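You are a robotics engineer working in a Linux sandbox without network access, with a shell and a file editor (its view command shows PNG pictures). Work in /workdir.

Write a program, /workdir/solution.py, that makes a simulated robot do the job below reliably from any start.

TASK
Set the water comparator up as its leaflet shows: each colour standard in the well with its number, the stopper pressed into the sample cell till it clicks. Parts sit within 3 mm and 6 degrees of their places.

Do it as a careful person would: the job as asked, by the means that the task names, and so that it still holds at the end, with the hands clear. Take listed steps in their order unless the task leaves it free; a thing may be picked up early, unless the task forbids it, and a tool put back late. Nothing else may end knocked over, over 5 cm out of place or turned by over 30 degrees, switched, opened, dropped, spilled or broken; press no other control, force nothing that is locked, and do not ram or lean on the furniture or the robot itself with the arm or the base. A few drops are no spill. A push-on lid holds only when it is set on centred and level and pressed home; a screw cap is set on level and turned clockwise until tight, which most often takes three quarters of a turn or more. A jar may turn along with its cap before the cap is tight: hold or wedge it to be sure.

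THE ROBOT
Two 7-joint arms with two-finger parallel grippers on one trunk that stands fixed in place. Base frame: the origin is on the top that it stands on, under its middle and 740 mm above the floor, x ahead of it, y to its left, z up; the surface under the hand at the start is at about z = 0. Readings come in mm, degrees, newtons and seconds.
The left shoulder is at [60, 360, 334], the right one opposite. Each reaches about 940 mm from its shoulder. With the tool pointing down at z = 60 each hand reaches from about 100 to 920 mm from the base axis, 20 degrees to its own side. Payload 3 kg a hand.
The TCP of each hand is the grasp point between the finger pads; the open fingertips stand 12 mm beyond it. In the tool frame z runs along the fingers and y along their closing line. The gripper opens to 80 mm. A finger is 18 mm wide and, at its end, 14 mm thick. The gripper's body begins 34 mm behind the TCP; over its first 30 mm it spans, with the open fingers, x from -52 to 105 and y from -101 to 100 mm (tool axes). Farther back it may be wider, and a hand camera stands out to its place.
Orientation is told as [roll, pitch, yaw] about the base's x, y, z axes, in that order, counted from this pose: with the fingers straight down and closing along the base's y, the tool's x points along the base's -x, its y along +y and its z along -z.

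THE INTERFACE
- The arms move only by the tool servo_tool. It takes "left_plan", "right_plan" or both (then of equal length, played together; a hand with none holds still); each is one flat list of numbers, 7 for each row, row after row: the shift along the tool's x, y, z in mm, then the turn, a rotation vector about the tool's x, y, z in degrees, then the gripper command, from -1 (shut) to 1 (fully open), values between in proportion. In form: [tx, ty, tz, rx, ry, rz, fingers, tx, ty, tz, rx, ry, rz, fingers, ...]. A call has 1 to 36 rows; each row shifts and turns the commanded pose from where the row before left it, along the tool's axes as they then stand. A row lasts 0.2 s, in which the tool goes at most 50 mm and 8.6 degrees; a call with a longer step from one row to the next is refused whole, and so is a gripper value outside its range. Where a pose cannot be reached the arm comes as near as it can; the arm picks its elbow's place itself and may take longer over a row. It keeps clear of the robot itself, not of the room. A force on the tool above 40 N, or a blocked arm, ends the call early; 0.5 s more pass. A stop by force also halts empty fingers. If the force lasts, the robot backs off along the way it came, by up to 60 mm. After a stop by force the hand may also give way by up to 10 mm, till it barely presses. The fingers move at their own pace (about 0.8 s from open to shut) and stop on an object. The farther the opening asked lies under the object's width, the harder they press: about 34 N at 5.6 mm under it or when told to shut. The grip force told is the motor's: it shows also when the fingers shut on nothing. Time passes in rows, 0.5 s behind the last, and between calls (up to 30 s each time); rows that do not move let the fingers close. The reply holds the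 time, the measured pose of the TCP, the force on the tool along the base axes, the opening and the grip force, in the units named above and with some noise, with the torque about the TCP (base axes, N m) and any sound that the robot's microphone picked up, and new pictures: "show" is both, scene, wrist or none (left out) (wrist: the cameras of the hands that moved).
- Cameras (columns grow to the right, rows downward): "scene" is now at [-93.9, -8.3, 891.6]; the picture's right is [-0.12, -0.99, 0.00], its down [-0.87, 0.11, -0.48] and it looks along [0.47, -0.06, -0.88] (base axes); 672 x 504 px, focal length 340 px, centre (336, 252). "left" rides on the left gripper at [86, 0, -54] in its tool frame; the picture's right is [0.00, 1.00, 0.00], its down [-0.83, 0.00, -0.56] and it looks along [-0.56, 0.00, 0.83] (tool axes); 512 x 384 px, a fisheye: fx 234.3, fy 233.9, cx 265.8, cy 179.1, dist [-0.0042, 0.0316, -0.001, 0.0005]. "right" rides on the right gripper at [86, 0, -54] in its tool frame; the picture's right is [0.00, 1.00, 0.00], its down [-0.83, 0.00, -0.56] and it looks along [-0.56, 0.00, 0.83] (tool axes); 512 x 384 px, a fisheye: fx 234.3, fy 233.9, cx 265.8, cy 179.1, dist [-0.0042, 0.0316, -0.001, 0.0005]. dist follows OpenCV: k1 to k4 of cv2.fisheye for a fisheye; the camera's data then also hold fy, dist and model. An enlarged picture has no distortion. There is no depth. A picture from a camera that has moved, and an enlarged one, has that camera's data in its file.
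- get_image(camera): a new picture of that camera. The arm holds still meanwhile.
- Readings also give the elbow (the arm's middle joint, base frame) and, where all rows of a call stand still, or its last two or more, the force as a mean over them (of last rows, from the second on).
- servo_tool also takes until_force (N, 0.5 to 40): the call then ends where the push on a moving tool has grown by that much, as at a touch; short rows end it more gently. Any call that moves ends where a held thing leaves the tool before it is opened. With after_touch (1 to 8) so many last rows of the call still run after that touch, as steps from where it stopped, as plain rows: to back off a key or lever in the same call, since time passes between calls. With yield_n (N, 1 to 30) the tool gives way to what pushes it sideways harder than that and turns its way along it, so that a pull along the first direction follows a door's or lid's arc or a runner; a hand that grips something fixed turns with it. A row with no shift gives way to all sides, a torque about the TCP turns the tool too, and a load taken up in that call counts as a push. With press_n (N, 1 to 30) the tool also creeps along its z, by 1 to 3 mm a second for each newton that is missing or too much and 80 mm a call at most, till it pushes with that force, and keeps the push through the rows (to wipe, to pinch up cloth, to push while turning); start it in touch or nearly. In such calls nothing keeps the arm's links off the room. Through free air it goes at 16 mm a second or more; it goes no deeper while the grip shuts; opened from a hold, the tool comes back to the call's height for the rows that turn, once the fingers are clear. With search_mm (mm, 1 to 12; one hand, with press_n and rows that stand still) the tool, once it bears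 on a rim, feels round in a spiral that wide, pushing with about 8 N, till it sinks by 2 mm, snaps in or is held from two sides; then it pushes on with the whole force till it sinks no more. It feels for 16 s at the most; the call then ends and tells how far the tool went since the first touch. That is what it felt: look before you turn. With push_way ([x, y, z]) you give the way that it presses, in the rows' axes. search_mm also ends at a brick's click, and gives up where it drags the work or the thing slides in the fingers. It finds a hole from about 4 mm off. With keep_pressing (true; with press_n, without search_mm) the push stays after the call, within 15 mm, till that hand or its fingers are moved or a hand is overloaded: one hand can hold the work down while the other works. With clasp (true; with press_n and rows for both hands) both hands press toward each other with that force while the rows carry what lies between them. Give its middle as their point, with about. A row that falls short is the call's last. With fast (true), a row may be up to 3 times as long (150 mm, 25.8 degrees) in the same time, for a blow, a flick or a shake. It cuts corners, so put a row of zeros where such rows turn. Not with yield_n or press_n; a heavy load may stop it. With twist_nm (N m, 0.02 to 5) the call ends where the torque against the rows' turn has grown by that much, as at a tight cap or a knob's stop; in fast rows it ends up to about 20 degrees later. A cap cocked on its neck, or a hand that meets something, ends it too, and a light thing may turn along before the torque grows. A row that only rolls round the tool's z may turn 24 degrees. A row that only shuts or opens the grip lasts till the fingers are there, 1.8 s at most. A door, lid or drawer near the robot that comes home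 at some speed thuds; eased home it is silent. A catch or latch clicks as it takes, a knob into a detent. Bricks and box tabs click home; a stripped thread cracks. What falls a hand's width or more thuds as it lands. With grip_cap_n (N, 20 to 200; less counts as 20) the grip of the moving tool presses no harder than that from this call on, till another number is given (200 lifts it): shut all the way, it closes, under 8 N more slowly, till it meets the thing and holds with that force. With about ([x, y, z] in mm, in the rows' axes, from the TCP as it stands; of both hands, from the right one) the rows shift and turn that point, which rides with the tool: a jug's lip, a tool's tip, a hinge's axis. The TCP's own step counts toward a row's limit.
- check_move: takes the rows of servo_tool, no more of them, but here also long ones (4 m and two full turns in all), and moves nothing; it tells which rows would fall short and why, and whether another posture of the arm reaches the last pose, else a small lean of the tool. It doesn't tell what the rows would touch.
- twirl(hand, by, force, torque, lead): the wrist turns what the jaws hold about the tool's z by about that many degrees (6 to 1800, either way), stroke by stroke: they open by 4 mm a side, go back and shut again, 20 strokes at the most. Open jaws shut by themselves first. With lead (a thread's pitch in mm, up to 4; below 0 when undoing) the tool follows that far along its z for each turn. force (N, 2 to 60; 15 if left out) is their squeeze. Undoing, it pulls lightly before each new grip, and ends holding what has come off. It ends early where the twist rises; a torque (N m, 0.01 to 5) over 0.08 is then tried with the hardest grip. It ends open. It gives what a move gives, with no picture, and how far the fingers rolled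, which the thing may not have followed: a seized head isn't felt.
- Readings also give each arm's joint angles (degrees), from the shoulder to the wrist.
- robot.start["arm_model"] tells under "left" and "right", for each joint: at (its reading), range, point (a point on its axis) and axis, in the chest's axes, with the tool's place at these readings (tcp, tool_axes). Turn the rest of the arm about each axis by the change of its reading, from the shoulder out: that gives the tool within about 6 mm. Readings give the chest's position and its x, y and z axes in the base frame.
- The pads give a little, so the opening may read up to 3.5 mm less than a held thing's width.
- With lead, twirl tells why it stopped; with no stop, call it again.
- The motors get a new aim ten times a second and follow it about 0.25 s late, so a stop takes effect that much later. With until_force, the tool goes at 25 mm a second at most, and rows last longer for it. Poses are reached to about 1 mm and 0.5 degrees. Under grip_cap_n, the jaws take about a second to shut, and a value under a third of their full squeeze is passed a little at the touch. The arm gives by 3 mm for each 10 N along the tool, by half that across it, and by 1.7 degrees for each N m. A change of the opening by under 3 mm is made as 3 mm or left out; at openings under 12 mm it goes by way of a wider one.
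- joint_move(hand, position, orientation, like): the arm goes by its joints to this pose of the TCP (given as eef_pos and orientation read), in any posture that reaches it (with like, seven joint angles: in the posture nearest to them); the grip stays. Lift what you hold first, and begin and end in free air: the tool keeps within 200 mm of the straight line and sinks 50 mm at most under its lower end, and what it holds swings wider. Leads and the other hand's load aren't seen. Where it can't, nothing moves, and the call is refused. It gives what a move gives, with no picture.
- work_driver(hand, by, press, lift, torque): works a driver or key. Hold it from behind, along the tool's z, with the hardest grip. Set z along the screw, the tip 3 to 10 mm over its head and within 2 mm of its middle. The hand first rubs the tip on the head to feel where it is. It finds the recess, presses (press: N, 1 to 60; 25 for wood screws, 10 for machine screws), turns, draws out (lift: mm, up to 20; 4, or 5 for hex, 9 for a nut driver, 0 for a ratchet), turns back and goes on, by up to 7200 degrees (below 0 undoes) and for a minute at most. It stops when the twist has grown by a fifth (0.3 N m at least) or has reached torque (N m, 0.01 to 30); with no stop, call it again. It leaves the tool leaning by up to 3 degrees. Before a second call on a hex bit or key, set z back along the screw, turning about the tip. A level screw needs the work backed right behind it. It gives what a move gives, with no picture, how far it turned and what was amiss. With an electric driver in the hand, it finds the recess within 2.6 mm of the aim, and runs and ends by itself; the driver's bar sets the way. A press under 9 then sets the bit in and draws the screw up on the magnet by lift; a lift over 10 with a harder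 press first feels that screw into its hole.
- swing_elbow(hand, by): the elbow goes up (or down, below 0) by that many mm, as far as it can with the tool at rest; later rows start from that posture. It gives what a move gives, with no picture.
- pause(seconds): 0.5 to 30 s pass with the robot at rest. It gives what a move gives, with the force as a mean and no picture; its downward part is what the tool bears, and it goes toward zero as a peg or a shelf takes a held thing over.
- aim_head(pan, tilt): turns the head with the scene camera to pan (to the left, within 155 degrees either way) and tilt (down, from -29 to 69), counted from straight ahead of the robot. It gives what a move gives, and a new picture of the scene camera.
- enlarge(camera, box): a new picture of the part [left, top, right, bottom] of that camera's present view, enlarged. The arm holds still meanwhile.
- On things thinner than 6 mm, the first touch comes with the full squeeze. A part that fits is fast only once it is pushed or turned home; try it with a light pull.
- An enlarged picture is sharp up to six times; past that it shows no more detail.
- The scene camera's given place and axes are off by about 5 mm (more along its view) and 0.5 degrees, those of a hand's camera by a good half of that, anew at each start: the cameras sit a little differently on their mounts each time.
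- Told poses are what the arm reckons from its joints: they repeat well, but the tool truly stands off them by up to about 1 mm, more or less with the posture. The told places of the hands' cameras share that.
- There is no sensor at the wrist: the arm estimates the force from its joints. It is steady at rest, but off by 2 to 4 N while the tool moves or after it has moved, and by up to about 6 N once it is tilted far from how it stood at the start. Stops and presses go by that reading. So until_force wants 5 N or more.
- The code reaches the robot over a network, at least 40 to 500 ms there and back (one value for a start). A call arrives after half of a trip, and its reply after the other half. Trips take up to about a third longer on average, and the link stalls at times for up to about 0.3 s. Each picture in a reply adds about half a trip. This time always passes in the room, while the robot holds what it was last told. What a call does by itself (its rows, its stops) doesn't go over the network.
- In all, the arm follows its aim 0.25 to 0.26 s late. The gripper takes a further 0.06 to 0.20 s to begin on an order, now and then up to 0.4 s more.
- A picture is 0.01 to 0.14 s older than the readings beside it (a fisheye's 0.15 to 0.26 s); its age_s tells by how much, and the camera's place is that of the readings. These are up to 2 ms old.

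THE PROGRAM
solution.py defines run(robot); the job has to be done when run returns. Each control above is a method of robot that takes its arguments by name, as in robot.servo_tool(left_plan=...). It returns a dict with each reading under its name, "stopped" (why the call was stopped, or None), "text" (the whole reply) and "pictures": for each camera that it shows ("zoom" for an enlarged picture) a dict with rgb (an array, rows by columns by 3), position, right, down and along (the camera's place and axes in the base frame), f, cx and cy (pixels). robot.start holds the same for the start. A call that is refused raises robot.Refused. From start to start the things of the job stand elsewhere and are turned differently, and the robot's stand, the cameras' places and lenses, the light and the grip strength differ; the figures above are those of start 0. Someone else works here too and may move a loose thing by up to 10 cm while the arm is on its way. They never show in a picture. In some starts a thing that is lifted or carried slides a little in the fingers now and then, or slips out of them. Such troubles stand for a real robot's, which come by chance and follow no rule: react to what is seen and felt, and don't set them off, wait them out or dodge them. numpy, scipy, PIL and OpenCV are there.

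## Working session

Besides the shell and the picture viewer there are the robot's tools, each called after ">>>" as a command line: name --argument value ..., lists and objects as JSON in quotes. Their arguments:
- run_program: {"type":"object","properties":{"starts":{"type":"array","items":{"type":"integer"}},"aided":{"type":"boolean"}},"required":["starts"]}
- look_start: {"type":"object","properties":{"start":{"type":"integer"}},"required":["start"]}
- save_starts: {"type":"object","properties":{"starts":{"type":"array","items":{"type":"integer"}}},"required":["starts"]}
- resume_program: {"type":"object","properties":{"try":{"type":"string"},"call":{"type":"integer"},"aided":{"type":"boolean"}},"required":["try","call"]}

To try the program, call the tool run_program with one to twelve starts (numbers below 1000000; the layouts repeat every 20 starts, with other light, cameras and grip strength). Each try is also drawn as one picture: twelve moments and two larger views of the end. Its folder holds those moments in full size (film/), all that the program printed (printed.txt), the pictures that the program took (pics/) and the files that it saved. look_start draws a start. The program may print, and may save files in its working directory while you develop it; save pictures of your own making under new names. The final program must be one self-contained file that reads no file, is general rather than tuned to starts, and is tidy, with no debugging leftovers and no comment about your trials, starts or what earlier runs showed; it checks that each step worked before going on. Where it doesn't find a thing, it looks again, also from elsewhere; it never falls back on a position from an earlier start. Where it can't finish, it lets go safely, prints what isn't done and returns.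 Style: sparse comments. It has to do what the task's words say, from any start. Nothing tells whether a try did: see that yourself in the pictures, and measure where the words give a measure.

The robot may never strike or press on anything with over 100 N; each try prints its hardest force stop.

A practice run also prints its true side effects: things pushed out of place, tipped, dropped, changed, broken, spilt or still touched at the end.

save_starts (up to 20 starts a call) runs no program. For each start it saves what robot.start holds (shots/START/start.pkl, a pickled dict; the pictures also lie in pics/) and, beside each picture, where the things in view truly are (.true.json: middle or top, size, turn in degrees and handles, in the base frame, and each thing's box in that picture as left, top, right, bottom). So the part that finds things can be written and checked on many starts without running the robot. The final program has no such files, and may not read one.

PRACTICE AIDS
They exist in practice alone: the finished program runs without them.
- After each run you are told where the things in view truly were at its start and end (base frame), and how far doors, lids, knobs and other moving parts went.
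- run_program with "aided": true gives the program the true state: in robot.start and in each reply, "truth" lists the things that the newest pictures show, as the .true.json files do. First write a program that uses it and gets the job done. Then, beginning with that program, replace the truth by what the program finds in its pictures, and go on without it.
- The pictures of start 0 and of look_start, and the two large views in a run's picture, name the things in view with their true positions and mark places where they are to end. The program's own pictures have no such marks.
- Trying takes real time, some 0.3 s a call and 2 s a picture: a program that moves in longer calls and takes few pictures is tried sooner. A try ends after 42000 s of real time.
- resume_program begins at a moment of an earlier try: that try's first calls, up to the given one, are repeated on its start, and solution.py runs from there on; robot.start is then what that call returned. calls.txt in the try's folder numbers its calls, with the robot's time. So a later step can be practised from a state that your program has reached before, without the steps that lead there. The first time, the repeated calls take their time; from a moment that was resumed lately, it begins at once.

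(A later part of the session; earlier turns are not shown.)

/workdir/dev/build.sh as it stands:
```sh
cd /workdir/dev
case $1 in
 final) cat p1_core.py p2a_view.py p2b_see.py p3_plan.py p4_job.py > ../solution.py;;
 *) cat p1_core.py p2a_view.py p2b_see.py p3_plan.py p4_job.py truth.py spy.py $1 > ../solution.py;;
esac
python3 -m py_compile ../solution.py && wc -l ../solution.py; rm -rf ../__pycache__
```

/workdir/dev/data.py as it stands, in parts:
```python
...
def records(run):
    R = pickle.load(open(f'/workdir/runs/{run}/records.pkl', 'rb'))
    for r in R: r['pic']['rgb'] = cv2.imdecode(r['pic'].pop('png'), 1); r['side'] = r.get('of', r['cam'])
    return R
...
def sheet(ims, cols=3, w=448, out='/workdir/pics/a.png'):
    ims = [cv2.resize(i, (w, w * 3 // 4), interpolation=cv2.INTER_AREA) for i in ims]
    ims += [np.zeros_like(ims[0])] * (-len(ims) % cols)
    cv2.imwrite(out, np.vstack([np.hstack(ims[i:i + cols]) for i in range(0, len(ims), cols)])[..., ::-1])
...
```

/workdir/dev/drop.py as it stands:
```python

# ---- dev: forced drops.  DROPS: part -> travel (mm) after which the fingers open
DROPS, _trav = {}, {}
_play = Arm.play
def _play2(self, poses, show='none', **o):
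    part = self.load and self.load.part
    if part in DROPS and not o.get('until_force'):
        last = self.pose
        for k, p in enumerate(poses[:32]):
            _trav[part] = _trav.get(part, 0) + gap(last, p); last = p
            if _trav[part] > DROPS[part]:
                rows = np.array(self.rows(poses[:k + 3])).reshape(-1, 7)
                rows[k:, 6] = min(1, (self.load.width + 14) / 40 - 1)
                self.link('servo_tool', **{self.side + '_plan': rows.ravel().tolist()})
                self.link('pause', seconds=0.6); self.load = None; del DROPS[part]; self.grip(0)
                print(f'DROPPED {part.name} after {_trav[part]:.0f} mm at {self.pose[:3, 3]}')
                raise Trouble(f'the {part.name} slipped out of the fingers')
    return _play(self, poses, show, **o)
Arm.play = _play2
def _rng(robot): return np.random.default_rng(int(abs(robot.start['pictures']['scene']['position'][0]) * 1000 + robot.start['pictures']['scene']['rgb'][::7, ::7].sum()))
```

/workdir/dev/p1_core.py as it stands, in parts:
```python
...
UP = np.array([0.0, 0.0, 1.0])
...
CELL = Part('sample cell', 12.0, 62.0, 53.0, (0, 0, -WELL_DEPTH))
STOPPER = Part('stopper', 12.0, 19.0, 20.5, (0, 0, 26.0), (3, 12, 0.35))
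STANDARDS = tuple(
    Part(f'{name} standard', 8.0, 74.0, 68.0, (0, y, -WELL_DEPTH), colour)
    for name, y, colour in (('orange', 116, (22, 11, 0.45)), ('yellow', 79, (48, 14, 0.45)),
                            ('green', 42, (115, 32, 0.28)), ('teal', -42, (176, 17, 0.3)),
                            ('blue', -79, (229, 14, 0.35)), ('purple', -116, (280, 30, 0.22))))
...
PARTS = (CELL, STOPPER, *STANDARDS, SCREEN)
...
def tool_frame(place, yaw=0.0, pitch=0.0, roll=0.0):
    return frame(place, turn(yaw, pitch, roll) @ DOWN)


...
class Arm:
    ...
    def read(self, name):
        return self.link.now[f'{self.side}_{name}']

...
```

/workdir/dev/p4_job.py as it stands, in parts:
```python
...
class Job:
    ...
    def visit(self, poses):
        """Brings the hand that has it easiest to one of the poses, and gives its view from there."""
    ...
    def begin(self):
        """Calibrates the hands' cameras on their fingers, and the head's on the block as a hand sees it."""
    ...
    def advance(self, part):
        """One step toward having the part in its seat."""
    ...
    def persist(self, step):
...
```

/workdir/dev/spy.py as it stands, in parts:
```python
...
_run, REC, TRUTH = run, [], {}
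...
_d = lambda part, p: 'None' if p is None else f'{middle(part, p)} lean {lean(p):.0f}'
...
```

>>> run_program --starts '[40,43,45,46,47,49,50,56,57,59,41,54]' --aided true

```text
start 40: the program ran to its end; ended at 395 s after 175 calls; force stops 0; side effects: none; picture: runs/018_start40/film.png
truly, at the start (base frame, mm): orange colour standard middle [367.0, 247.0, 49.0], turned -90.0 degrees; yellow colour standard middle [292.0, 295.0, 49.0], turned -90.0 degrees; green colour standard middle [367.0, 199.0, 49.0], turned -90.0 degrees; teal colour standard middle [292.0, 199.0, 49.0], turned -90.0 degrees; blue colour standard middle [367.0, 295.0, 49.0], turned -90.0 degrees; purple colour standard middle [292.0, 247.0, 49.0], turned -90.0 degrees; sample cell middle [317.0, -313.0, 43.0], turned 125.0 degrees; opal screen middle [442.0, -200.0, 47.0], turned -90.0 degrees; cell stopper middle [410.0, -258.0, 22.0], turned 147.0 degrees; comparator leaflet middle [594.0, -68.0, 133.0], turned -91.0 degrees; blue work t-shirt middle [355.0, 567.0, 44.0], its own corners (two of the hem, then the upper outer ends) [[450.0, 577.0, 5.0], [345.0, 548.0, 2.0], [435.0, 697.0, 12.0], [425.0, 508.0, 1.0]], the middle of its top edge [244.0, 600.0, 5.0], 12% lying open
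truly, at the end (base frame, mm): orange colour standard middle [304.0, 116.0, 61.0], turned -90.0 degrees; yellow colour standard middle [304.0, 79.0, 61.0], turned -90.0 degrees; green colour standard middle [304.0, 42.0, 61.0], turned -90.0 degrees; teal colour standard middle [304.0, -42.0, 61.0], turned -90.0 degrees; blue colour standard middle [304.0, -79.0, 61.0], turned -91.0 degrees; purple colour standard middle [304.0, -116.0, 61.0], turned -90.0 degrees; sample cell middle [304.0, 0.0, 55.0], turned 125.0 degrees; opal screen middle [394.0, -115.0, 47.0], turned -90.0 degrees; cell stopper middle [304.0, 0.0, 88.0], turned -18.0 degrees; comparator block middle [314.0, 0.0, 32.0], turned -90.0 degrees; blue parts board middle [347.0, 0.0, 18.0], turned -90.0 degrees; comparator leaflet middle [594.0, -68.0, 133.0], turned -91.0 degrees
DROPPED opal screen after 159 mm at [367.9 -62.8 131.2]
the opal screen slipped out of the fingers
SCREEN {'name': 'opal screen', 'centre': [394.0, -115.0, 47.0], 'size': [200.0, 4.0, 70.0], 'yaw': -90.0, 'tilt': 0, 'foot_top_z': [12.0, 82.0]} call 166

start 43: the program ran to its end; ended at 424 s after 186 calls; force stops 0; side effects: none; picture: runs/018_start43/film.png
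truly, at the start (base frame, mm): orange colour standard middle [367.0, 197.0, 49.0], turned -90.0 degrees; yellow colour standard middle [292.0, 245.0, 49.0], turned -90.0 degrees; green colour standard middle [367.0, 149.0, 49.0], turned -90.0 degrees; teal colour standard middle [292.0, 149.0, 49.0], turned -90.0 degrees; blue colour standard middle [367.0, 245.0, 49.0], turned -90.0 degrees; purple colour standard middle [292.0, 197.0, 49.0], turned -90.0 degrees; sample cell middle [226.0, -281.0, 43.0], turned -61.0 degrees; opal screen middle [442.0, -250.0, 47.0], turned -90.0 degrees; cell stopper middle [409.0, -286.0, 22.0], turned -134.0 degrees; comparator leaflet middle [607.0, -106.0, 133.0], turned -92.0 degrees; comparator block middle [314.0, -50.0, 32.0], turned -90.0 degrees; blue parts board middle [347.0, -50.0, 18.0], turned -90.0 degrees; blue work t-shirt middle [355.0, 517.0, 44.0], its own corners (two of the hem, then the upper outer ends) [[450.0, 527.0, 5.0], [345.0, 498.0, 2.0], [435.0, 647.0, 12.0], [425.0, 458.0, 1.0]], the middle of its top edge [244.0, 550.0, 5.0], 12% lying open
truly, at the end (base frame, mm): orange colour standard middle [304.0, 66.0, 61.0], turned -76.0 degrees; yellow colour standard middle [304.0, 29.0, 61.0], turned -90.0 degrees; green colour standard middle [304.0, -8.0, 61.0], turned -90.0 degrees; teal colour standard middle [304.0, -92.0, 61.0], turned -80.0 degrees; blue colour standard middle [304.0, -129.0, 61.0], turned -89.0 degrees; purple colour standard middle [304.0, -166.0, 61.0], turned -90.0 degrees; sample cell middle [304.0, -50.0, 55.0], turned -60.0 degrees; opal screen middle [373.0, -122.0, 47.0], turned -91.0 degrees; cell stopper middle [304.0, -50.0, 88.0], turned 75.0 degrees; comparator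 block middle [314.0, -50.0, 32.0], turned -90.0 degrees; blue parts board middle [347.0, -50.0, 18.0], turned -90.0 degrees; comparator leaflet middle [607.0, -106.0, 133.0], turned -92.0 degrees
DROPPED opal screen after 200 mm at [349.6 -75.6 132.9]
the opal screen slipped out of the fingers
SCREEN {'name': 'opal screen', 'centre': [373.0, -122.0, 47.0], 'size': [200.0, 4.0, 70.0], 'yaw': -91.0, 'tilt': 0, 'foot_top_z': [12.0, 82.0]} call 177

start 45: the program ran to its end; ended at 384 s after 169 calls; force stops 0; side effects: none; picture: runs/018_start45/film.png
truly, at the start (base frame, mm): orange colour standard middle [367.0, 297.0, 49.0], turned -90.0 degrees; yellow colour standard middle [292.0, 345.0, 49.0], turned -90.0 degrees; green colour standard middle [367.0, 249.0, 49.0], turned -90.0 degrees; teal colour standard middle [292.0, 249.0, 49.0], turned -90.0 degrees; blue colour standard middle [367.0, 345.0, 49.0], turned -90.0 degrees; purple colour standard middle [292.0, 297.0, 49.0], turned -90.0 degrees; sample cell middle [270.0, -145.0, 43.0], turned -80.0 degrees; opal screen middle [442.0, -150.0, 47.0], turned -90.0 degrees; cell stopper middle [345.0, -214.0, 22.0], turned -172.0 degrees; comparator leaflet middle [600.0, -15.0, 133.0], turned -90.0 degrees; comparator block middle [314.0, 50.0, 32.0], turned -90.0 degrees; blue parts board middle [347.0, 50.0, 18.0], turned -90.0 degrees; blue work t-shirt middle [355.0, 618.0, 44.0], its own corners (two of the hem, then the upper outer ends) [[449.0, 627.0, 5.0], [344.0, 598.0, 2.0], [435.0, 747.0, 12.0], [424.0, 558.0, 1.0]], the middle of its top edge [244.0, 650.0, 5.0], 12% lying open
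truly, at the end (base frame, mm): orange colour standard middle [304.0, 167.0, 61.0], turned -90.0 degrees; yellow colour standard middle [304.0, 129.0, 61.0], turned -90.0 degrees; green colour standard middle [304.0, 92.0, 61.0], turned -90.0 degrees; teal colour standard middle [304.0, 8.0, 61.0], turned -90.0 degrees; blue colour standard middle [304.0, -29.0, 61.0], turned -90.0 degrees; purple colour standard middle [304.0, -66.0, 61.0], turned -90.0 degrees; sample cell middle [304.0, 50.0, 55.0], turned -79.0 degrees; opal screen middle [393.0, -75.0, 14.0], turned -90.0 degrees; cell stopper middle [304.0, 50.0, 88.0], turned -169.0 degrees; comparator block middle [314.0, 50.0, 32.0], turned -90.0 degrees; blue parts board middle [347.0, 50.0, 18.0], turned -90.0 degrees; comparator leaflet middle [600.0, -15.0, 133.0], turned -90.0 degrees
DROPPED opal screen after 137 mm at [377.7 -31.1 129.7]
the opal screen slipped out of the fingers
SCREEN {'name': 'opal screen', 'centre': [393.0, -75.0, 14.0], 'size': [200.0, 4.0, 70.0], 'yaw': -90.0, 'tilt': 90, 'foot_top_z': [12.0, 16.0]} call 160

start 46: the program ran to its end; ended at 390 s after 187 calls; force stops 0; side effects: none; picture: runs/018_start46/film.png
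truly, at the start (base frame, mm): orange colour standard middle [317.0, 147.0, 49.0], turned -90.0 degrees; yellow colour standard middle [242.0, 195.0, 49.0], turned -90.0 degrees; green colour standard middle [317.0, 99.0, 49.0], turned -90.0 degrees; teal colour standard middle [242.0, 99.0, 49.0], turned -90.0 degrees; blue colour standard middle [317.0, 195.0, 49.0], turned -90.0 degrees; purple colour standard middle [242.0, 147.0, 49.0], turned -90.0 degrees; sample cell middle [265.0, -323.0, 43.0], turned -164.0 degrees; opal screen middle [392.0, -300.0, 47.0], turned -90.0 degrees; cell stopper middle [280.0, -438.0, 22.0], turned -54.0 degrees; comparator leaflet middle [568.0, -82.0, 133.0], turned -86.0 degrees; blue parts board middle [297.0, -100.0, 18.0], turned -90.0 degrees; comparator block middle [264.0, -100.0, 32.0], turned -90.0 degrees
truly, at the end (base frame, mm): orange colour standard middle [254.0, 16.0, 61.0], turned -89.0 degrees; yellow colour standard middle [254.0, -21.0, 61.0], turned -89.0 degrees; green colour standard middle [254.0, -58.0, 61.0], turned -90.0 degrees; teal colour standard middle [254.0, -142.0, 61.0], turned -90.0 degrees; blue colour standard middle [254.0, -179.0, 61.0], turned -90.0 degrees; purple colour standard middle [254.0, -216.0, 61.0], turned -90.0 degrees; sample cell middle [253.0, -100.0, 55.0], turned -150.0 degrees; opal screen middle [277.0, -105.0, 80.0], turned -90.0 degrees; cell stopper middle [251.0, -100.0, 88.0], turned 34.0 degrees; comparator block middle [264.0, -100.0, 32.0], turned -90.0 degrees; blue parts board middle [297.0, -100.0, 18.0], turned -90.0 degrees; comparator leaflet middle [568.0, -82.0, 133.0], turned -86.0 degrees
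DROPPED opal screen after 271 mm at [284.7 -99.2 134.2]
the opal screen slipped out of the fingers
SCREEN {'name': 'opal screen', 'centre': [277.0, -105.0, 80.0], 'size': [200.0, 4.0, 70.0], 'yaw': -90.0, 'tilt': 33, 'foot_top_z': [48.0, 112.0]} call 178

start 47: the program ran to its end; ended at 424 s after 171 calls; force stops 0; side effects: none; picture: runs/018_start47/film.png
truly, at the start (base frame, mm): orange colour standard middle [367.0, 297.0, 49.0], turned -90.0 degrees; yellow colour standard middle [292.0, 345.0, 49.0], turned -90.0 degrees; green colour standard middle [367.0, 249.0, 49.0], turned -90.0 degrees; teal colour standard middle [292.0, 249.0, 49.0], turned -90.0 degrees; blue colour standard middle [367.0, 345.0, 49.0], turned -90.0 degrees; purple colour standard middle [292.0, 297.0, 49.0], turned -90.0 degrees; sample cell middle [259.0, -291.0, 43.0], turned 26.0 degrees; opal screen middle [442.0, -150.0, 47.0], turned -90.0 degrees; cell stopper middle [403.0, -223.0, 22.0], turned -8.0 degrees; comparator leaflet middle [602.0, 96.0, 133.0], turned -93.0 degrees; blue work t-shirt middle [355.0, 618.0, 44.0], its own corners (two of the hem, then the upper outer ends) [[449.0, 627.0, 5.0], [344.0, 598.0, 2.0], [435.0, 747.0, 12.0], [424.0, 558.0, 1.0]], the middle of its top edge [244.0, 650.0, 5.0], 12% lying open; comparator block middle [314.0, 50.0, 32.0], turned -90.0 degrees; blue parts board middle [347.0, 50.0, 18.0], turned -90.0 degrees
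truly, at the end (base frame, mm): orange colour standard middle [304.0, 166.0, 61.0], turned -89.0 degrees; yellow colour standard middle [304.0, 129.0, 61.0], turned -89.0 degrees; green colour standard middle [304.0, 92.0, 61.0], turned -89.0 degrees; teal colour standard middle [304.0, 8.0, 61.0], turned -90.0 degrees; blue colour standard middle [304.0, -29.0, 61.0], turned -90.0 degrees; purple colour standard middle [304.0, -66.0, 61.0], turned -90.0 degrees; sample cell middle [304.0, 50.0, 55.0], turned 30.0 degrees; opal screen middle [345.0, 37.0, 73.0], turned -90.0 degrees; cell stopper middle [304.0, 50.0, 88.0], turned 141.0 degrees; comparator block middle [314.0, 50.0, 32.0], turned -90.0 degrees; blue parts board middle [347.0, 50.0, 18.0], turned -90.0 degrees; comparator leaflet middle [602.0, 96.0, 133.0], turned -93.0 degrees
DROPPED opal screen after 263 mm at [333.1  49.6 133. ]
the opal screen slipped out of the fingers
SCREEN {'name': 'opal screen', 'centre': [345.0, 37.0, 73.0], 'size': [200.0, 4.0, 70.0], 'yaw': -90.0, 'tilt': 8, 'foot_top_z': [24.0, 122.0]} call 162

start 49: the program ran to its end; ended at 423 s after 177 calls; force stops 0; side effects: none; picture: runs/018_start49/film.png
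truly, at the start (base frame, mm): orange colour standard middle [367.0, 247.0, 49.0], turned -90.0 degrees; yellow colour standard middle [292.0, 295.0, 49.0], turned -90.0 degrees; green colour standard middle [367.0, 199.0, 49.0], turned -90.0 degrees; teal colour standard middle [292.0, 199.0, 49.0], turned -90.0 degrees; blue colour standard middle [367.0, 295.0, 49.0], turned -90.0 degrees; purple colour standard middle [292.0, 247.0, 49.0], turned -90.0 degrees; sample cell middle [282.0, -349.0, 43.0], turned -40.0 degrees; opal screen middle [442.0, -200.0, 47.0], turned -90.0 degrees; cell stopper middle [373.0, -325.0, 22.0], turned 137.0 degrees; comparator leaflet middle [598.0, -70.0, 133.0], turned -92.0 degrees
truly, at the end (base frame, mm): orange colour standard middle [304.0, 116.0, 61.0], turned -90.0 degrees; yellow colour standard middle [304.0, 79.0, 61.0], turned -91.0 degrees; green colour standard middle [304.0, 42.0, 61.0], turned -90.0 degrees; teal colour standard middle [304.0, -42.0, 61.0], turned -90.0 degrees; blue colour standard middle [304.0, -79.0, 61.0], turned -90.0 degrees; purple colour standard middle [304.0, -116.0, 61.0], turned -90.0 degrees; sample cell middle [304.0, 0.0, 55.0], turned -40.0 degrees; opal screen middle [373.0, -65.0, 47.0], turned -90.0 degrees; cell stopper middle [304.0, 0.0, 88.0], turned 137.0 degrees; comparator block middle [314.0, 0.0, 32.0], turned -90.0 degrees; blue parts board middle [347.0, 0.0, 18.0], turned -90.0 degrees; comparator leaflet middle [598.0, -70.0, 133.0], turned -92.0 degrees
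DROPPED opal screen after 199 mm at [350.6 -26.5 134. ]
the opal screen slipped out of the fingers
SCREEN {'name': 'opal screen', 'centre': [373.0, -65.0, 47.0], 'size': [200.0, 4.0, 70.0], 'yaw': -90.0, 'tilt': 0, 'foot_top_z': [12.0, 82.0]} call 168

start 50: the program ran to its end; ended at 445 s after 202 calls; force stops 0; side effects: none; picture: runs/018_start50/film.png
truly, at the start (base frame, mm): orange colour standard middle [367.0, 347.0, 49.0], turned -90.0 degrees; yellow colour standard middle [292.0, 395.0, 49.0], turned -90.0 degrees; green colour standard middle [367.0, 299.0, 49.0], turned -90.0 degrees; teal colour standard middle [292.0, 299.0, 49.0], turned -90.0 degrees; blue colour standard middle [367.0, 395.0, 49.0], turned -90.0 degrees; purple colour standard middle [292.0, 347.0, 49.0], turned -90.0 degrees; sample cell middle [236.0, -130.0, 43.0], turned 103.0 degrees; opal screen middle [442.0, -100.0, 47.0], turned -90.0 degrees; cell stopper middle [393.0, -209.0, 22.0], turned -7.0 degrees; comparator leaflet middle [612.0, 71.0, 133.0], turned -85.0 degrees; blue work t-shirt middle [355.0, 667.0, 44.0], its own corners (two of the hem, then the upper outer ends) [[450.0, 677.0, 5.0], [345.0, 648.0, 2.0], [435.0, 797.0, 12.0], [425.0, 608.0, 1.0]], the middle of its top edge [244.0, 700.0, 5.0], 12% lying open; comparator block middle [314.0, 100.0, 32.0], turned -90.0 degrees; blue parts board middle [347.0, 100.0, 18.0], turned -90.0 degrees
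truly, at the end (base frame, mm): orange colour standard middle [304.0, 217.0, 61.0], turned -91.0 degrees; yellow colour standard middle [304.0, 179.0, 61.0], turned -90.0 degrees; green colour standard middle [304.0, 142.0, 61.0], turned -90.0 degrees; teal colour standard middle [304.0, 58.0, 61.0], turned -90.0 degrees; blue colour standard middle [304.0, 21.0, 61.0], turned -90.0 degrees; purple colour standard middle [304.0, -15.0, 61.0], turned -90.0 degrees; sample cell middle [304.0, 100.0, 55.0], turned 94.0 degrees; opal screen middle [368.0, 35.0, 47.0], turned -90.0 degrees; cell stopper middle [304.0, 100.0, 88.0], turned 137.0 degrees; comparator block middle [314.0, 100.0, 32.0], turned -90.0 degrees; blue parts board middle [347.0, 100.0, 18.0], turned -90.0 degrees; comparator leaflet middle [612.0, 71.0, 133.0], turned -85.0 degrees
the sample cell slipped out of the fingers; looking again
DROPPED opal screen after 200 mm at [348.6  74.1 132.9]
the opal screen slipped out of the fingers
SCREEN {'name': 'opal screen', 'centre': [368.0, 35.0, 47.0], 'size': [200.0, 4.0, 70.0], 'yaw': -90.0, 'tilt': 0, 'foot_top_z': [12.0, 82.0]} call 193

start 56: the program ran to its end; ended at 365 s after 174 calls; force stops 0; side effects: none; picture: runs/018_start56/film.png
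truly, at the start (base frame, mm): orange colour standard middle [317.0, 297.0, 49.0], turned -90.0 degrees; yellow colour standard middle [242.0, 345.0, 49.0], turned -90.0 degrees; green colour standard middle [317.0, 249.0, 49.0], turned -90.0 degrees; teal colour standard middle [242.0, 249.0, 49.0], turned -90.0 degrees; blue colour standard middle [317.0, 345.0, 49.0], turned -90.0 degrees; purple colour standard middle [242.0, 297.0, 49.0], turned -90.0 degrees; sample cell middle [207.0, -237.0, 43.0], turned 144.0 degrees; opal screen middle [392.0, -150.0, 47.0], turned -90.0 degrees; cell stopper middle [344.0, -253.0, 22.0], turned -1.0 degrees; comparator leaflet middle [559.0, 57.0, 133.0], turned -89.0 degrees; blue work t-shirt middle [305.0, 618.0, 44.0], its own corners (two of the hem, then the upper outer ends) [[399.0, 627.0, 5.0], [294.0, 598.0, 2.0], [385.0, 747.0, 12.0], [374.0, 558.0, 1.0]], the middle of its top edge [194.0, 650.0, 5.0], 12% lying open; comparator block middle [264.0, 50.0, 32.0], turned -90.0 degrees; blue parts board middle [297.0, 50.0, 18.0], turned -90.0 degrees
truly, at the end (base frame, mm): orange colour standard middle [254.0, 166.0, 61.0], turned -90.0 degrees; yellow colour standard middle [254.0, 129.0, 61.0], turned -90.0 degrees; green colour standard middle [254.0, 93.0, 61.0], turned -91.0 degrees; teal colour standard middle [254.0, 8.0, 61.0], turned -90.0 degrees; blue colour standard middle [254.0, -29.0, 61.0], turned -90.0 degrees; purple colour standard middle [254.0, -66.0, 61.0], turned -90.0 degrees; sample cell middle [254.0, 50.0, 55.0], turned 146.0 degrees; opal screen middle [314.0, -8.0, 47.0], turned -90.0 degrees; cell stopper middle [254.0, 50.0, 88.0], turned 107.0 degrees; comparator block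 middle [264.0, 50.0, 32.0], turned -90.0 degrees; blue parts board middle [297.0, 50.0, 18.0], turned -90.0 degrees; comparator leaflet middle [559.0, 57.0, 133.0], turned -89.0 degrees
DROPPED opal screen after 222 mm at [287.8  42.4 132.5]
the opal screen slipped out of the fingers
SCREEN {'name': 'opal screen', 'centre': [314.0, -8.0, 47.0], 'size': [200.0, 4.0, 70.0], 'yaw': -90.0, 'tilt': 0, 'foot_top_z': [12.0, 82.0]} call 165

start 57: the program ran to its end; ended at 432 s after 172 calls; force stops 0; side effects: none; picture: runs/018_start57/film.png
truly, at the start (base frame, mm): orange colour standard middle [367.0, 197.0, 49.0], turned -90.0 degrees; yellow colour standard middle [292.0, 245.0, 49.0], turned -90.0 degrees; green colour standard middle [367.0, 149.0, 49.0], turned -90.0 degrees; teal colour standard middle [292.0, 149.0, 49.0], turned -90.0 degrees; blue colour standard middle [367.0, 245.0, 49.0], turned -90.0 degrees; purple colour standard middle [292.0, 197.0, 49.0], turned -90.0 degrees; sample cell middle [296.0, -393.0, 43.0], turned 147.0 degrees; opal screen middle [442.0, -250.0, 47.0], turned -90.0 degrees; cell stopper middle [407.0, -292.0, 22.0], turned -172.0 degrees; comparator leaflet middle [606.0, 4.0, 133.0], turned -94.0 degrees; comparator block middle [314.0, -50.0, 32.0], turned -90.0 degrees
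truly, at the end (base frame, mm): orange colour standard middle [304.0, 66.0, 61.0], turned -90.0 degrees; yellow colour standard middle [304.0, 29.0, 61.0], turned -90.0 degrees; green colour standard middle [304.0, -8.0, 61.0], turned -90.0 degrees; teal colour standard middle [304.0, -92.0, 61.0], turned -90.0 degrees; blue colour standard middle [304.0, -129.0, 61.0], turned -90.0 degrees; purple colour standard middle [304.0, -166.0, 61.0], turned -91.0 degrees; sample cell middle [304.0, -50.0, 55.0], turned 133.0 degrees; opal screen middle [386.0, -148.0, 47.0], turned -91.0 degrees; cell stopper middle [304.0, -50.0, 88.0], turned 23.0 degrees; comparator block middle [314.0, -50.0, 32.0], turned -90.0 degrees; blue parts board middle [347.0, -50.0, 18.0], turned -90.0 degrees; comparator leaflet middle [606.0, 4.0, 133.0], turned -94.0 degrees
DROPPED opal screen after 169 mm at [360.3 -98.9 130.8]
the opal screen slipped out of the fingers
SCREEN {'name': 'opal screen', 'centre': [386.0, -148.0, 47.0], 'size': [200.0, 4.0, 70.0], 'yaw': -91.0, 'tilt': 0, 'foot_top_z': [12.0, 82.0]} call 163

start 59: the program ran to its end; ended at 396 s after 174 calls; force stops 0; side effects: none; picture: runs/018_start59/film.png
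truly, at the start (base frame, mm): orange colour standard middle [367.0, 197.0, 49.0], turned -90.0 degrees; yellow colour standard middle [292.0, 245.0, 49.0], turned -90.0 degrees; green colour standard middle [367.0, 149.0, 49.0], turned -90.0 degrees; teal colour standard middle [292.0, 149.0, 49.0], turned -90.0 degrees; blue colour standard middle [367.0, 245.0, 49.0], turned -90.0 degrees; purple colour standard middle [292.0, 197.0, 49.0], turned -90.0 degrees; sample cell middle [319.0, -415.0, 31.0], turned 120.0 degrees; opal screen middle [442.0, -250.0, 47.0], turned -90.0 degrees; cell stopper middle [393.0, -368.0, 22.0], turned 121.0 degrees; comparator leaflet middle [626.0, -62.0, 133.0], turned -92.0 degrees; comparator block middle [314.0, -50.0, 32.0], turned -90.0 degrees
truly, at the end (base frame, mm): orange colour standard middle [304.0, 66.0, 61.0], turned -90.0 degrees; yellow colour standard middle [304.0, 29.0, 61.0], turned -90.0 degrees; green colour standard middle [304.0, -8.0, 61.0], turned -89.0 degrees; teal colour standard middle [304.0, -92.0, 61.0], turned -90.0 degrees; blue colour standard middle [304.0, -129.0, 61.0], turned -105.0 degrees; purple colour standard middle [304.0, -166.0, 61.0], turned -90.0 degrees; sample cell middle [304.0, -50.0, 55.0], turned -165.0 degrees; opal screen middle [442.0, -257.0, 47.0], turned -90.0 degrees; cell stopper middle [304.0, -50.0, 88.0], turned 120.0 degrees; comparator block middle [314.0, -50.0, 32.0], turned -90.0 degrees; comparator leaflet middle [626.0, -62.0, 133.0], turned -92.0 degrees; blue parts board middle [347.0, -50.0, 18.0], turned -90.0 degrees
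DROPPED opal screen after 32 mm at [ 443.  -249.2  113.1]
the opal screen slipped out of the fingers
SCREEN {'name': 'opal screen', 'centre': [442.0, -257.0, 47.0], 'size': [200.0, 4.0, 70.0], 'yaw': -90.0, 'tilt': 0, 'foot_top_z': [12.0, 82.0]} call 165

start 41: the program ran to its end; ended at 400 s after 173 calls; force stops 0; side effects: none; picture: runs/018_start41/film.png
truly, at the start (base frame, mm): orange colour standard middle [367.0, 247.0, 49.0], turned -90.0 degrees; yellow colour standard middle [292.0, 295.0, 49.0], turned -90.0 degrees; green colour standard middle [367.0, 199.0, 49.0], turned -90.0 degrees; teal colour standard middle [292.0, 199.0, 49.0], turned -90.0 degrees; blue colour standard middle [367.0, 295.0, 49.0], turned -90.0 degrees; purple colour standard middle [292.0, 247.0, 49.0], turned -90.0 degrees; sample cell middle [199.0, -124.0, 31.0], turned 48.0 degrees; opal screen middle [442.0, -200.0, 47.0], turned -90.0 degrees; cell stopper middle [336.0, -309.0, 22.0], turned 38.0 degrees; comparator leaflet middle [609.0, -29.0, 133.0], turned -94.0 degrees; blue work t-shirt middle [355.0, 567.0, 44.0], its own corners (two of the hem, then the upper outer ends) [[450.0, 577.0, 5.0], [345.0, 548.0, 2.0], [435.0, 697.0, 12.0], [425.0, 508.0, 1.0]], the middle of its top edge [244.0, 600.0, 5.0], 12% lying open
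truly, at the end (base frame, mm): orange colour standard middle [304.0, 116.0, 61.0], turned -90.0 degrees; yellow colour standard middle [304.0, 79.0, 61.0], turned -89.0 degrees; green colour standard middle [304.0, 42.0, 61.0], turned -90.0 degrees; teal colour standard middle [304.0, -42.0, 61.0], turned -90.0 degrees; blue colour standard middle [304.0, -79.0, 61.0], turned -89.0 degrees; purple colour standard middle [304.0, -116.0, 61.0], turned -91.0 degrees; sample cell middle [304.0, 0.0, 55.0], turned 48.0 degrees; opal screen middle [432.0, -184.0, 65.0], turned -90.0 degrees; cell stopper middle [304.0, 0.0, 88.0], turned 37.0 degrees; comparator leaflet middle [609.0, -29.0, 133.0], turned -94.0 degrees; comparator block middle [314.0, 0.0, 32.0], turned -90.0 degrees; blue parts board middle [347.0, 0.0, 18.0], turned -90.0 degrees
DROPPED opal screen after 75 mm at [ 408.7 -137.7  127.1]
the opal screen slipped out of the fingers
SCREEN {'name': 'opal screen', 'centre': [432.0, -184.0, 65.0], 'size': [200.0, 4.0, 70.0], 'yaw': -90.0, 'tilt': 0, 'foot_top_z': [30.0, 100.0]} call 164

start 54: the program ran to its end; ended at 402 s after 172 calls; force stops 0; side effects: none; picture: runs/018_start54/film.png
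truly, at the start (base frame, mm): orange colour standard middle [367.0, 297.0, 49.0], turned -90.0 degrees; yellow colour standard middle [292.0, 345.0, 49.0], turned -90.0 degrees; green colour standard middle [367.0, 249.0, 49.0], turned -90.0 degrees; teal colour standard middle [292.0, 249.0, 49.0], turned -90.0 degrees; blue colour standard middle [367.0, 345.0, 49.0], turned -90.0 degrees; purple colour standard middle [292.0, 297.0, 49.0], turned -90.0 degrees; sample cell middle [225.0, -160.0, 43.0], turned 48.0 degrees; opal screen middle [442.0, -150.0, 47.0], turned -90.0 degrees; cell stopper middle [380.0, -269.0, 22.0], turned 49.0 degrees; comparator leaflet middle [629.0, 51.0, 133.0], turned -89.0 degrees; comparator block middle [314.0, 50.0, 32.0], turned -90.0 degrees; blue parts board middle [347.0, 50.0, 18.0], turned -90.0 degrees; blue work t-shirt middle [355.0, 617.0, 44.0], its own corners (two of the hem, then the upper outer ends) [[450.0, 627.0, 5.0], [345.0, 598.0, 2.0], [435.0, 747.0, 12.0], [425.0, 558.0, 1.0]], the middle of its top edge [244.0, 650.0, 5.0], 12% lying open
truly, at the end (base frame, mm): orange colour standard middle [304.0, 166.0, 61.0], turned -90.0 degrees; yellow colour standard middle [304.0, 129.0, 61.0], turned -91.0 degrees; green colour standard middle [304.0, 92.0, 61.0], turned -90.0 degrees; teal colour standard middle [304.0, 8.0, 61.0], turned -90.0 degrees; blue colour standard middle [304.0, -29.0, 61.0], turned -91.0 degrees; purple colour standard middle [304.0, -66.0, 61.0], turned -91.0 degrees; sample cell middle [304.0, 50.0, 55.0], turned 45.0 degrees; opal screen middle [393.0, 20.0, 20.0], turned -90.0 degrees; cell stopper middle [304.0, 50.0, 88.0], turned 49.0 degrees; comparator block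 middle [314.0, 50.0, 32.0], turned -90.0 degrees; blue parts board middle [347.0, 50.0, 18.0], turned -90.0 degrees; comparator leaflet middle [629.0, 51.0, 133.0], turned -89.0 degrees
DROPPED opal screen after 263 mm at [335.1  47.2 136.3]
the opal screen slipped out of the fingers
SCREEN {'name': 'opal screen', 'centre': [393.0, 20.0, 20.0], 'size': [200.0, 4.0, 70.0], 'yaw': -90.0, 'tilt': 80, 'foot_top_z': [12.0, 28.0]} call 163
```

```bash
cd /workdir
cat > dev/t25.py <<'E'
exec(open('/workdir/dev/data.py').read())
ims=[]
for s in sys.argv[1:]:
    R=records('018_start'+s); k=max(i for i,r in enumerate(R) if r['cam']=='scene')
    ims+=[R[k+3]['pic']['rgb']]+[r['pic']['rgb'] for r in R[k+4:]][:3]+[np.zeros((9,12,3),np.uint8)]*(k+7-len(R))
sheet(ims,cols=4,w=384)
E
python3 dev/t25.py 45 54 46 56
```

```text
(no output)
```

View /workdir/pics/a.png

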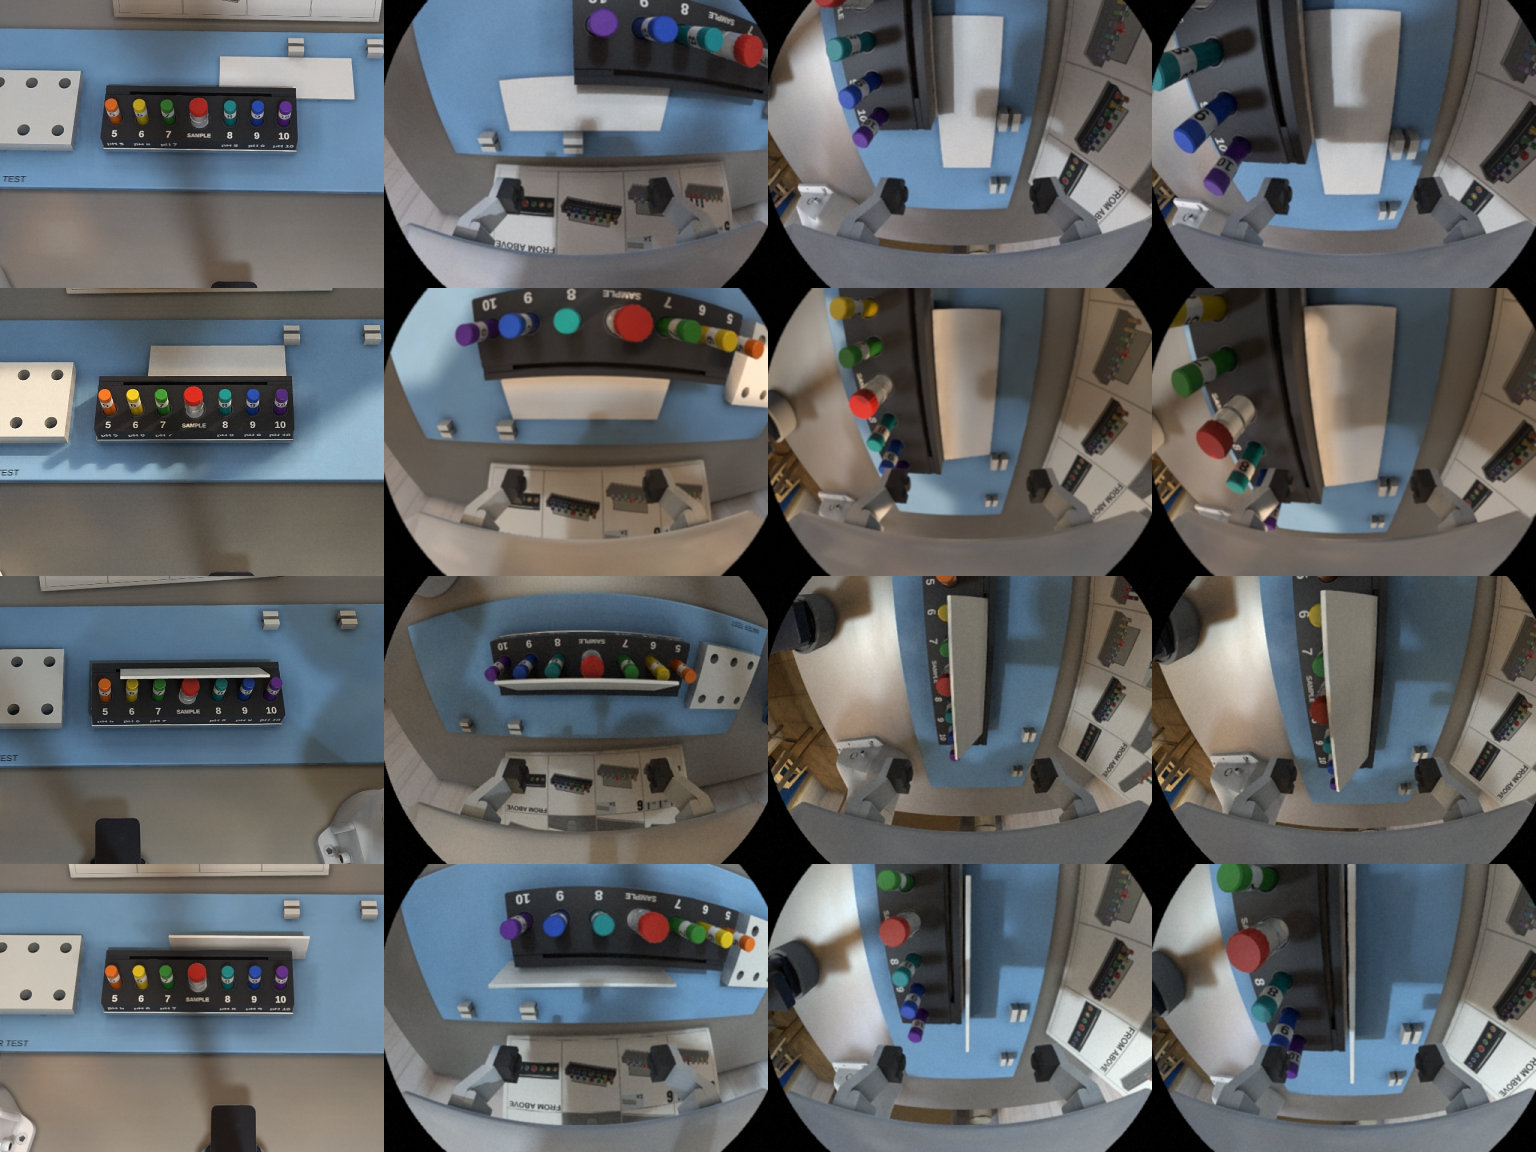

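```bash
cd /workdir; cat > dev/x_drop2.py <<'E'

def _run(robot):
    rng = _rng(robot)
    for part in [CELL, STOPPER] + [STANDARDS[i] for i in rng.choice(6, 3, replace=False)]: DROPS[part] = rng.uniform(40, 220)
    job = Job(robot); job.begin()
    for part in PARTS[:-1]:
        for _ in range(5):
            if part in job.done or (part is STOPPER and CELL not in job.done): break
            armed = part in DROPS
            try: job.advance(part)
            except Trouble as t:
                print(' ', t); job.persist(job.free_hands); job.persist(job.survey)
                if armed and part not in DROPS:
                    T = TRUTH[part.name]; c = np.array(T['centre'])
                    for yaws, h in (((0, 20, -20), 110), ((90, -90), 110)):
                        try: job.visit([tool_frame(c + h * UP, y) for y in yaws])
                        except Trouble as t: print(' ', t)
                    T = TRUTH[part.name]; print(' LANDED', len(REC), part.name, T['centre'], T['tilt'], T['yaw'], 'seen', _d(part, job.bench.parts.get(part)))
    print('not done', [p.name for p in PARTS[:-1] if p not in job.done])
E
sed -i "s/print(f'DROPPED/print(f' DROPPED/" dev/drop.py; cat dev/drop.py dev/x_drop2.py > dev/x.py; sh dev/build.sh x.py
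```

```text
1697 ../solution.py
```

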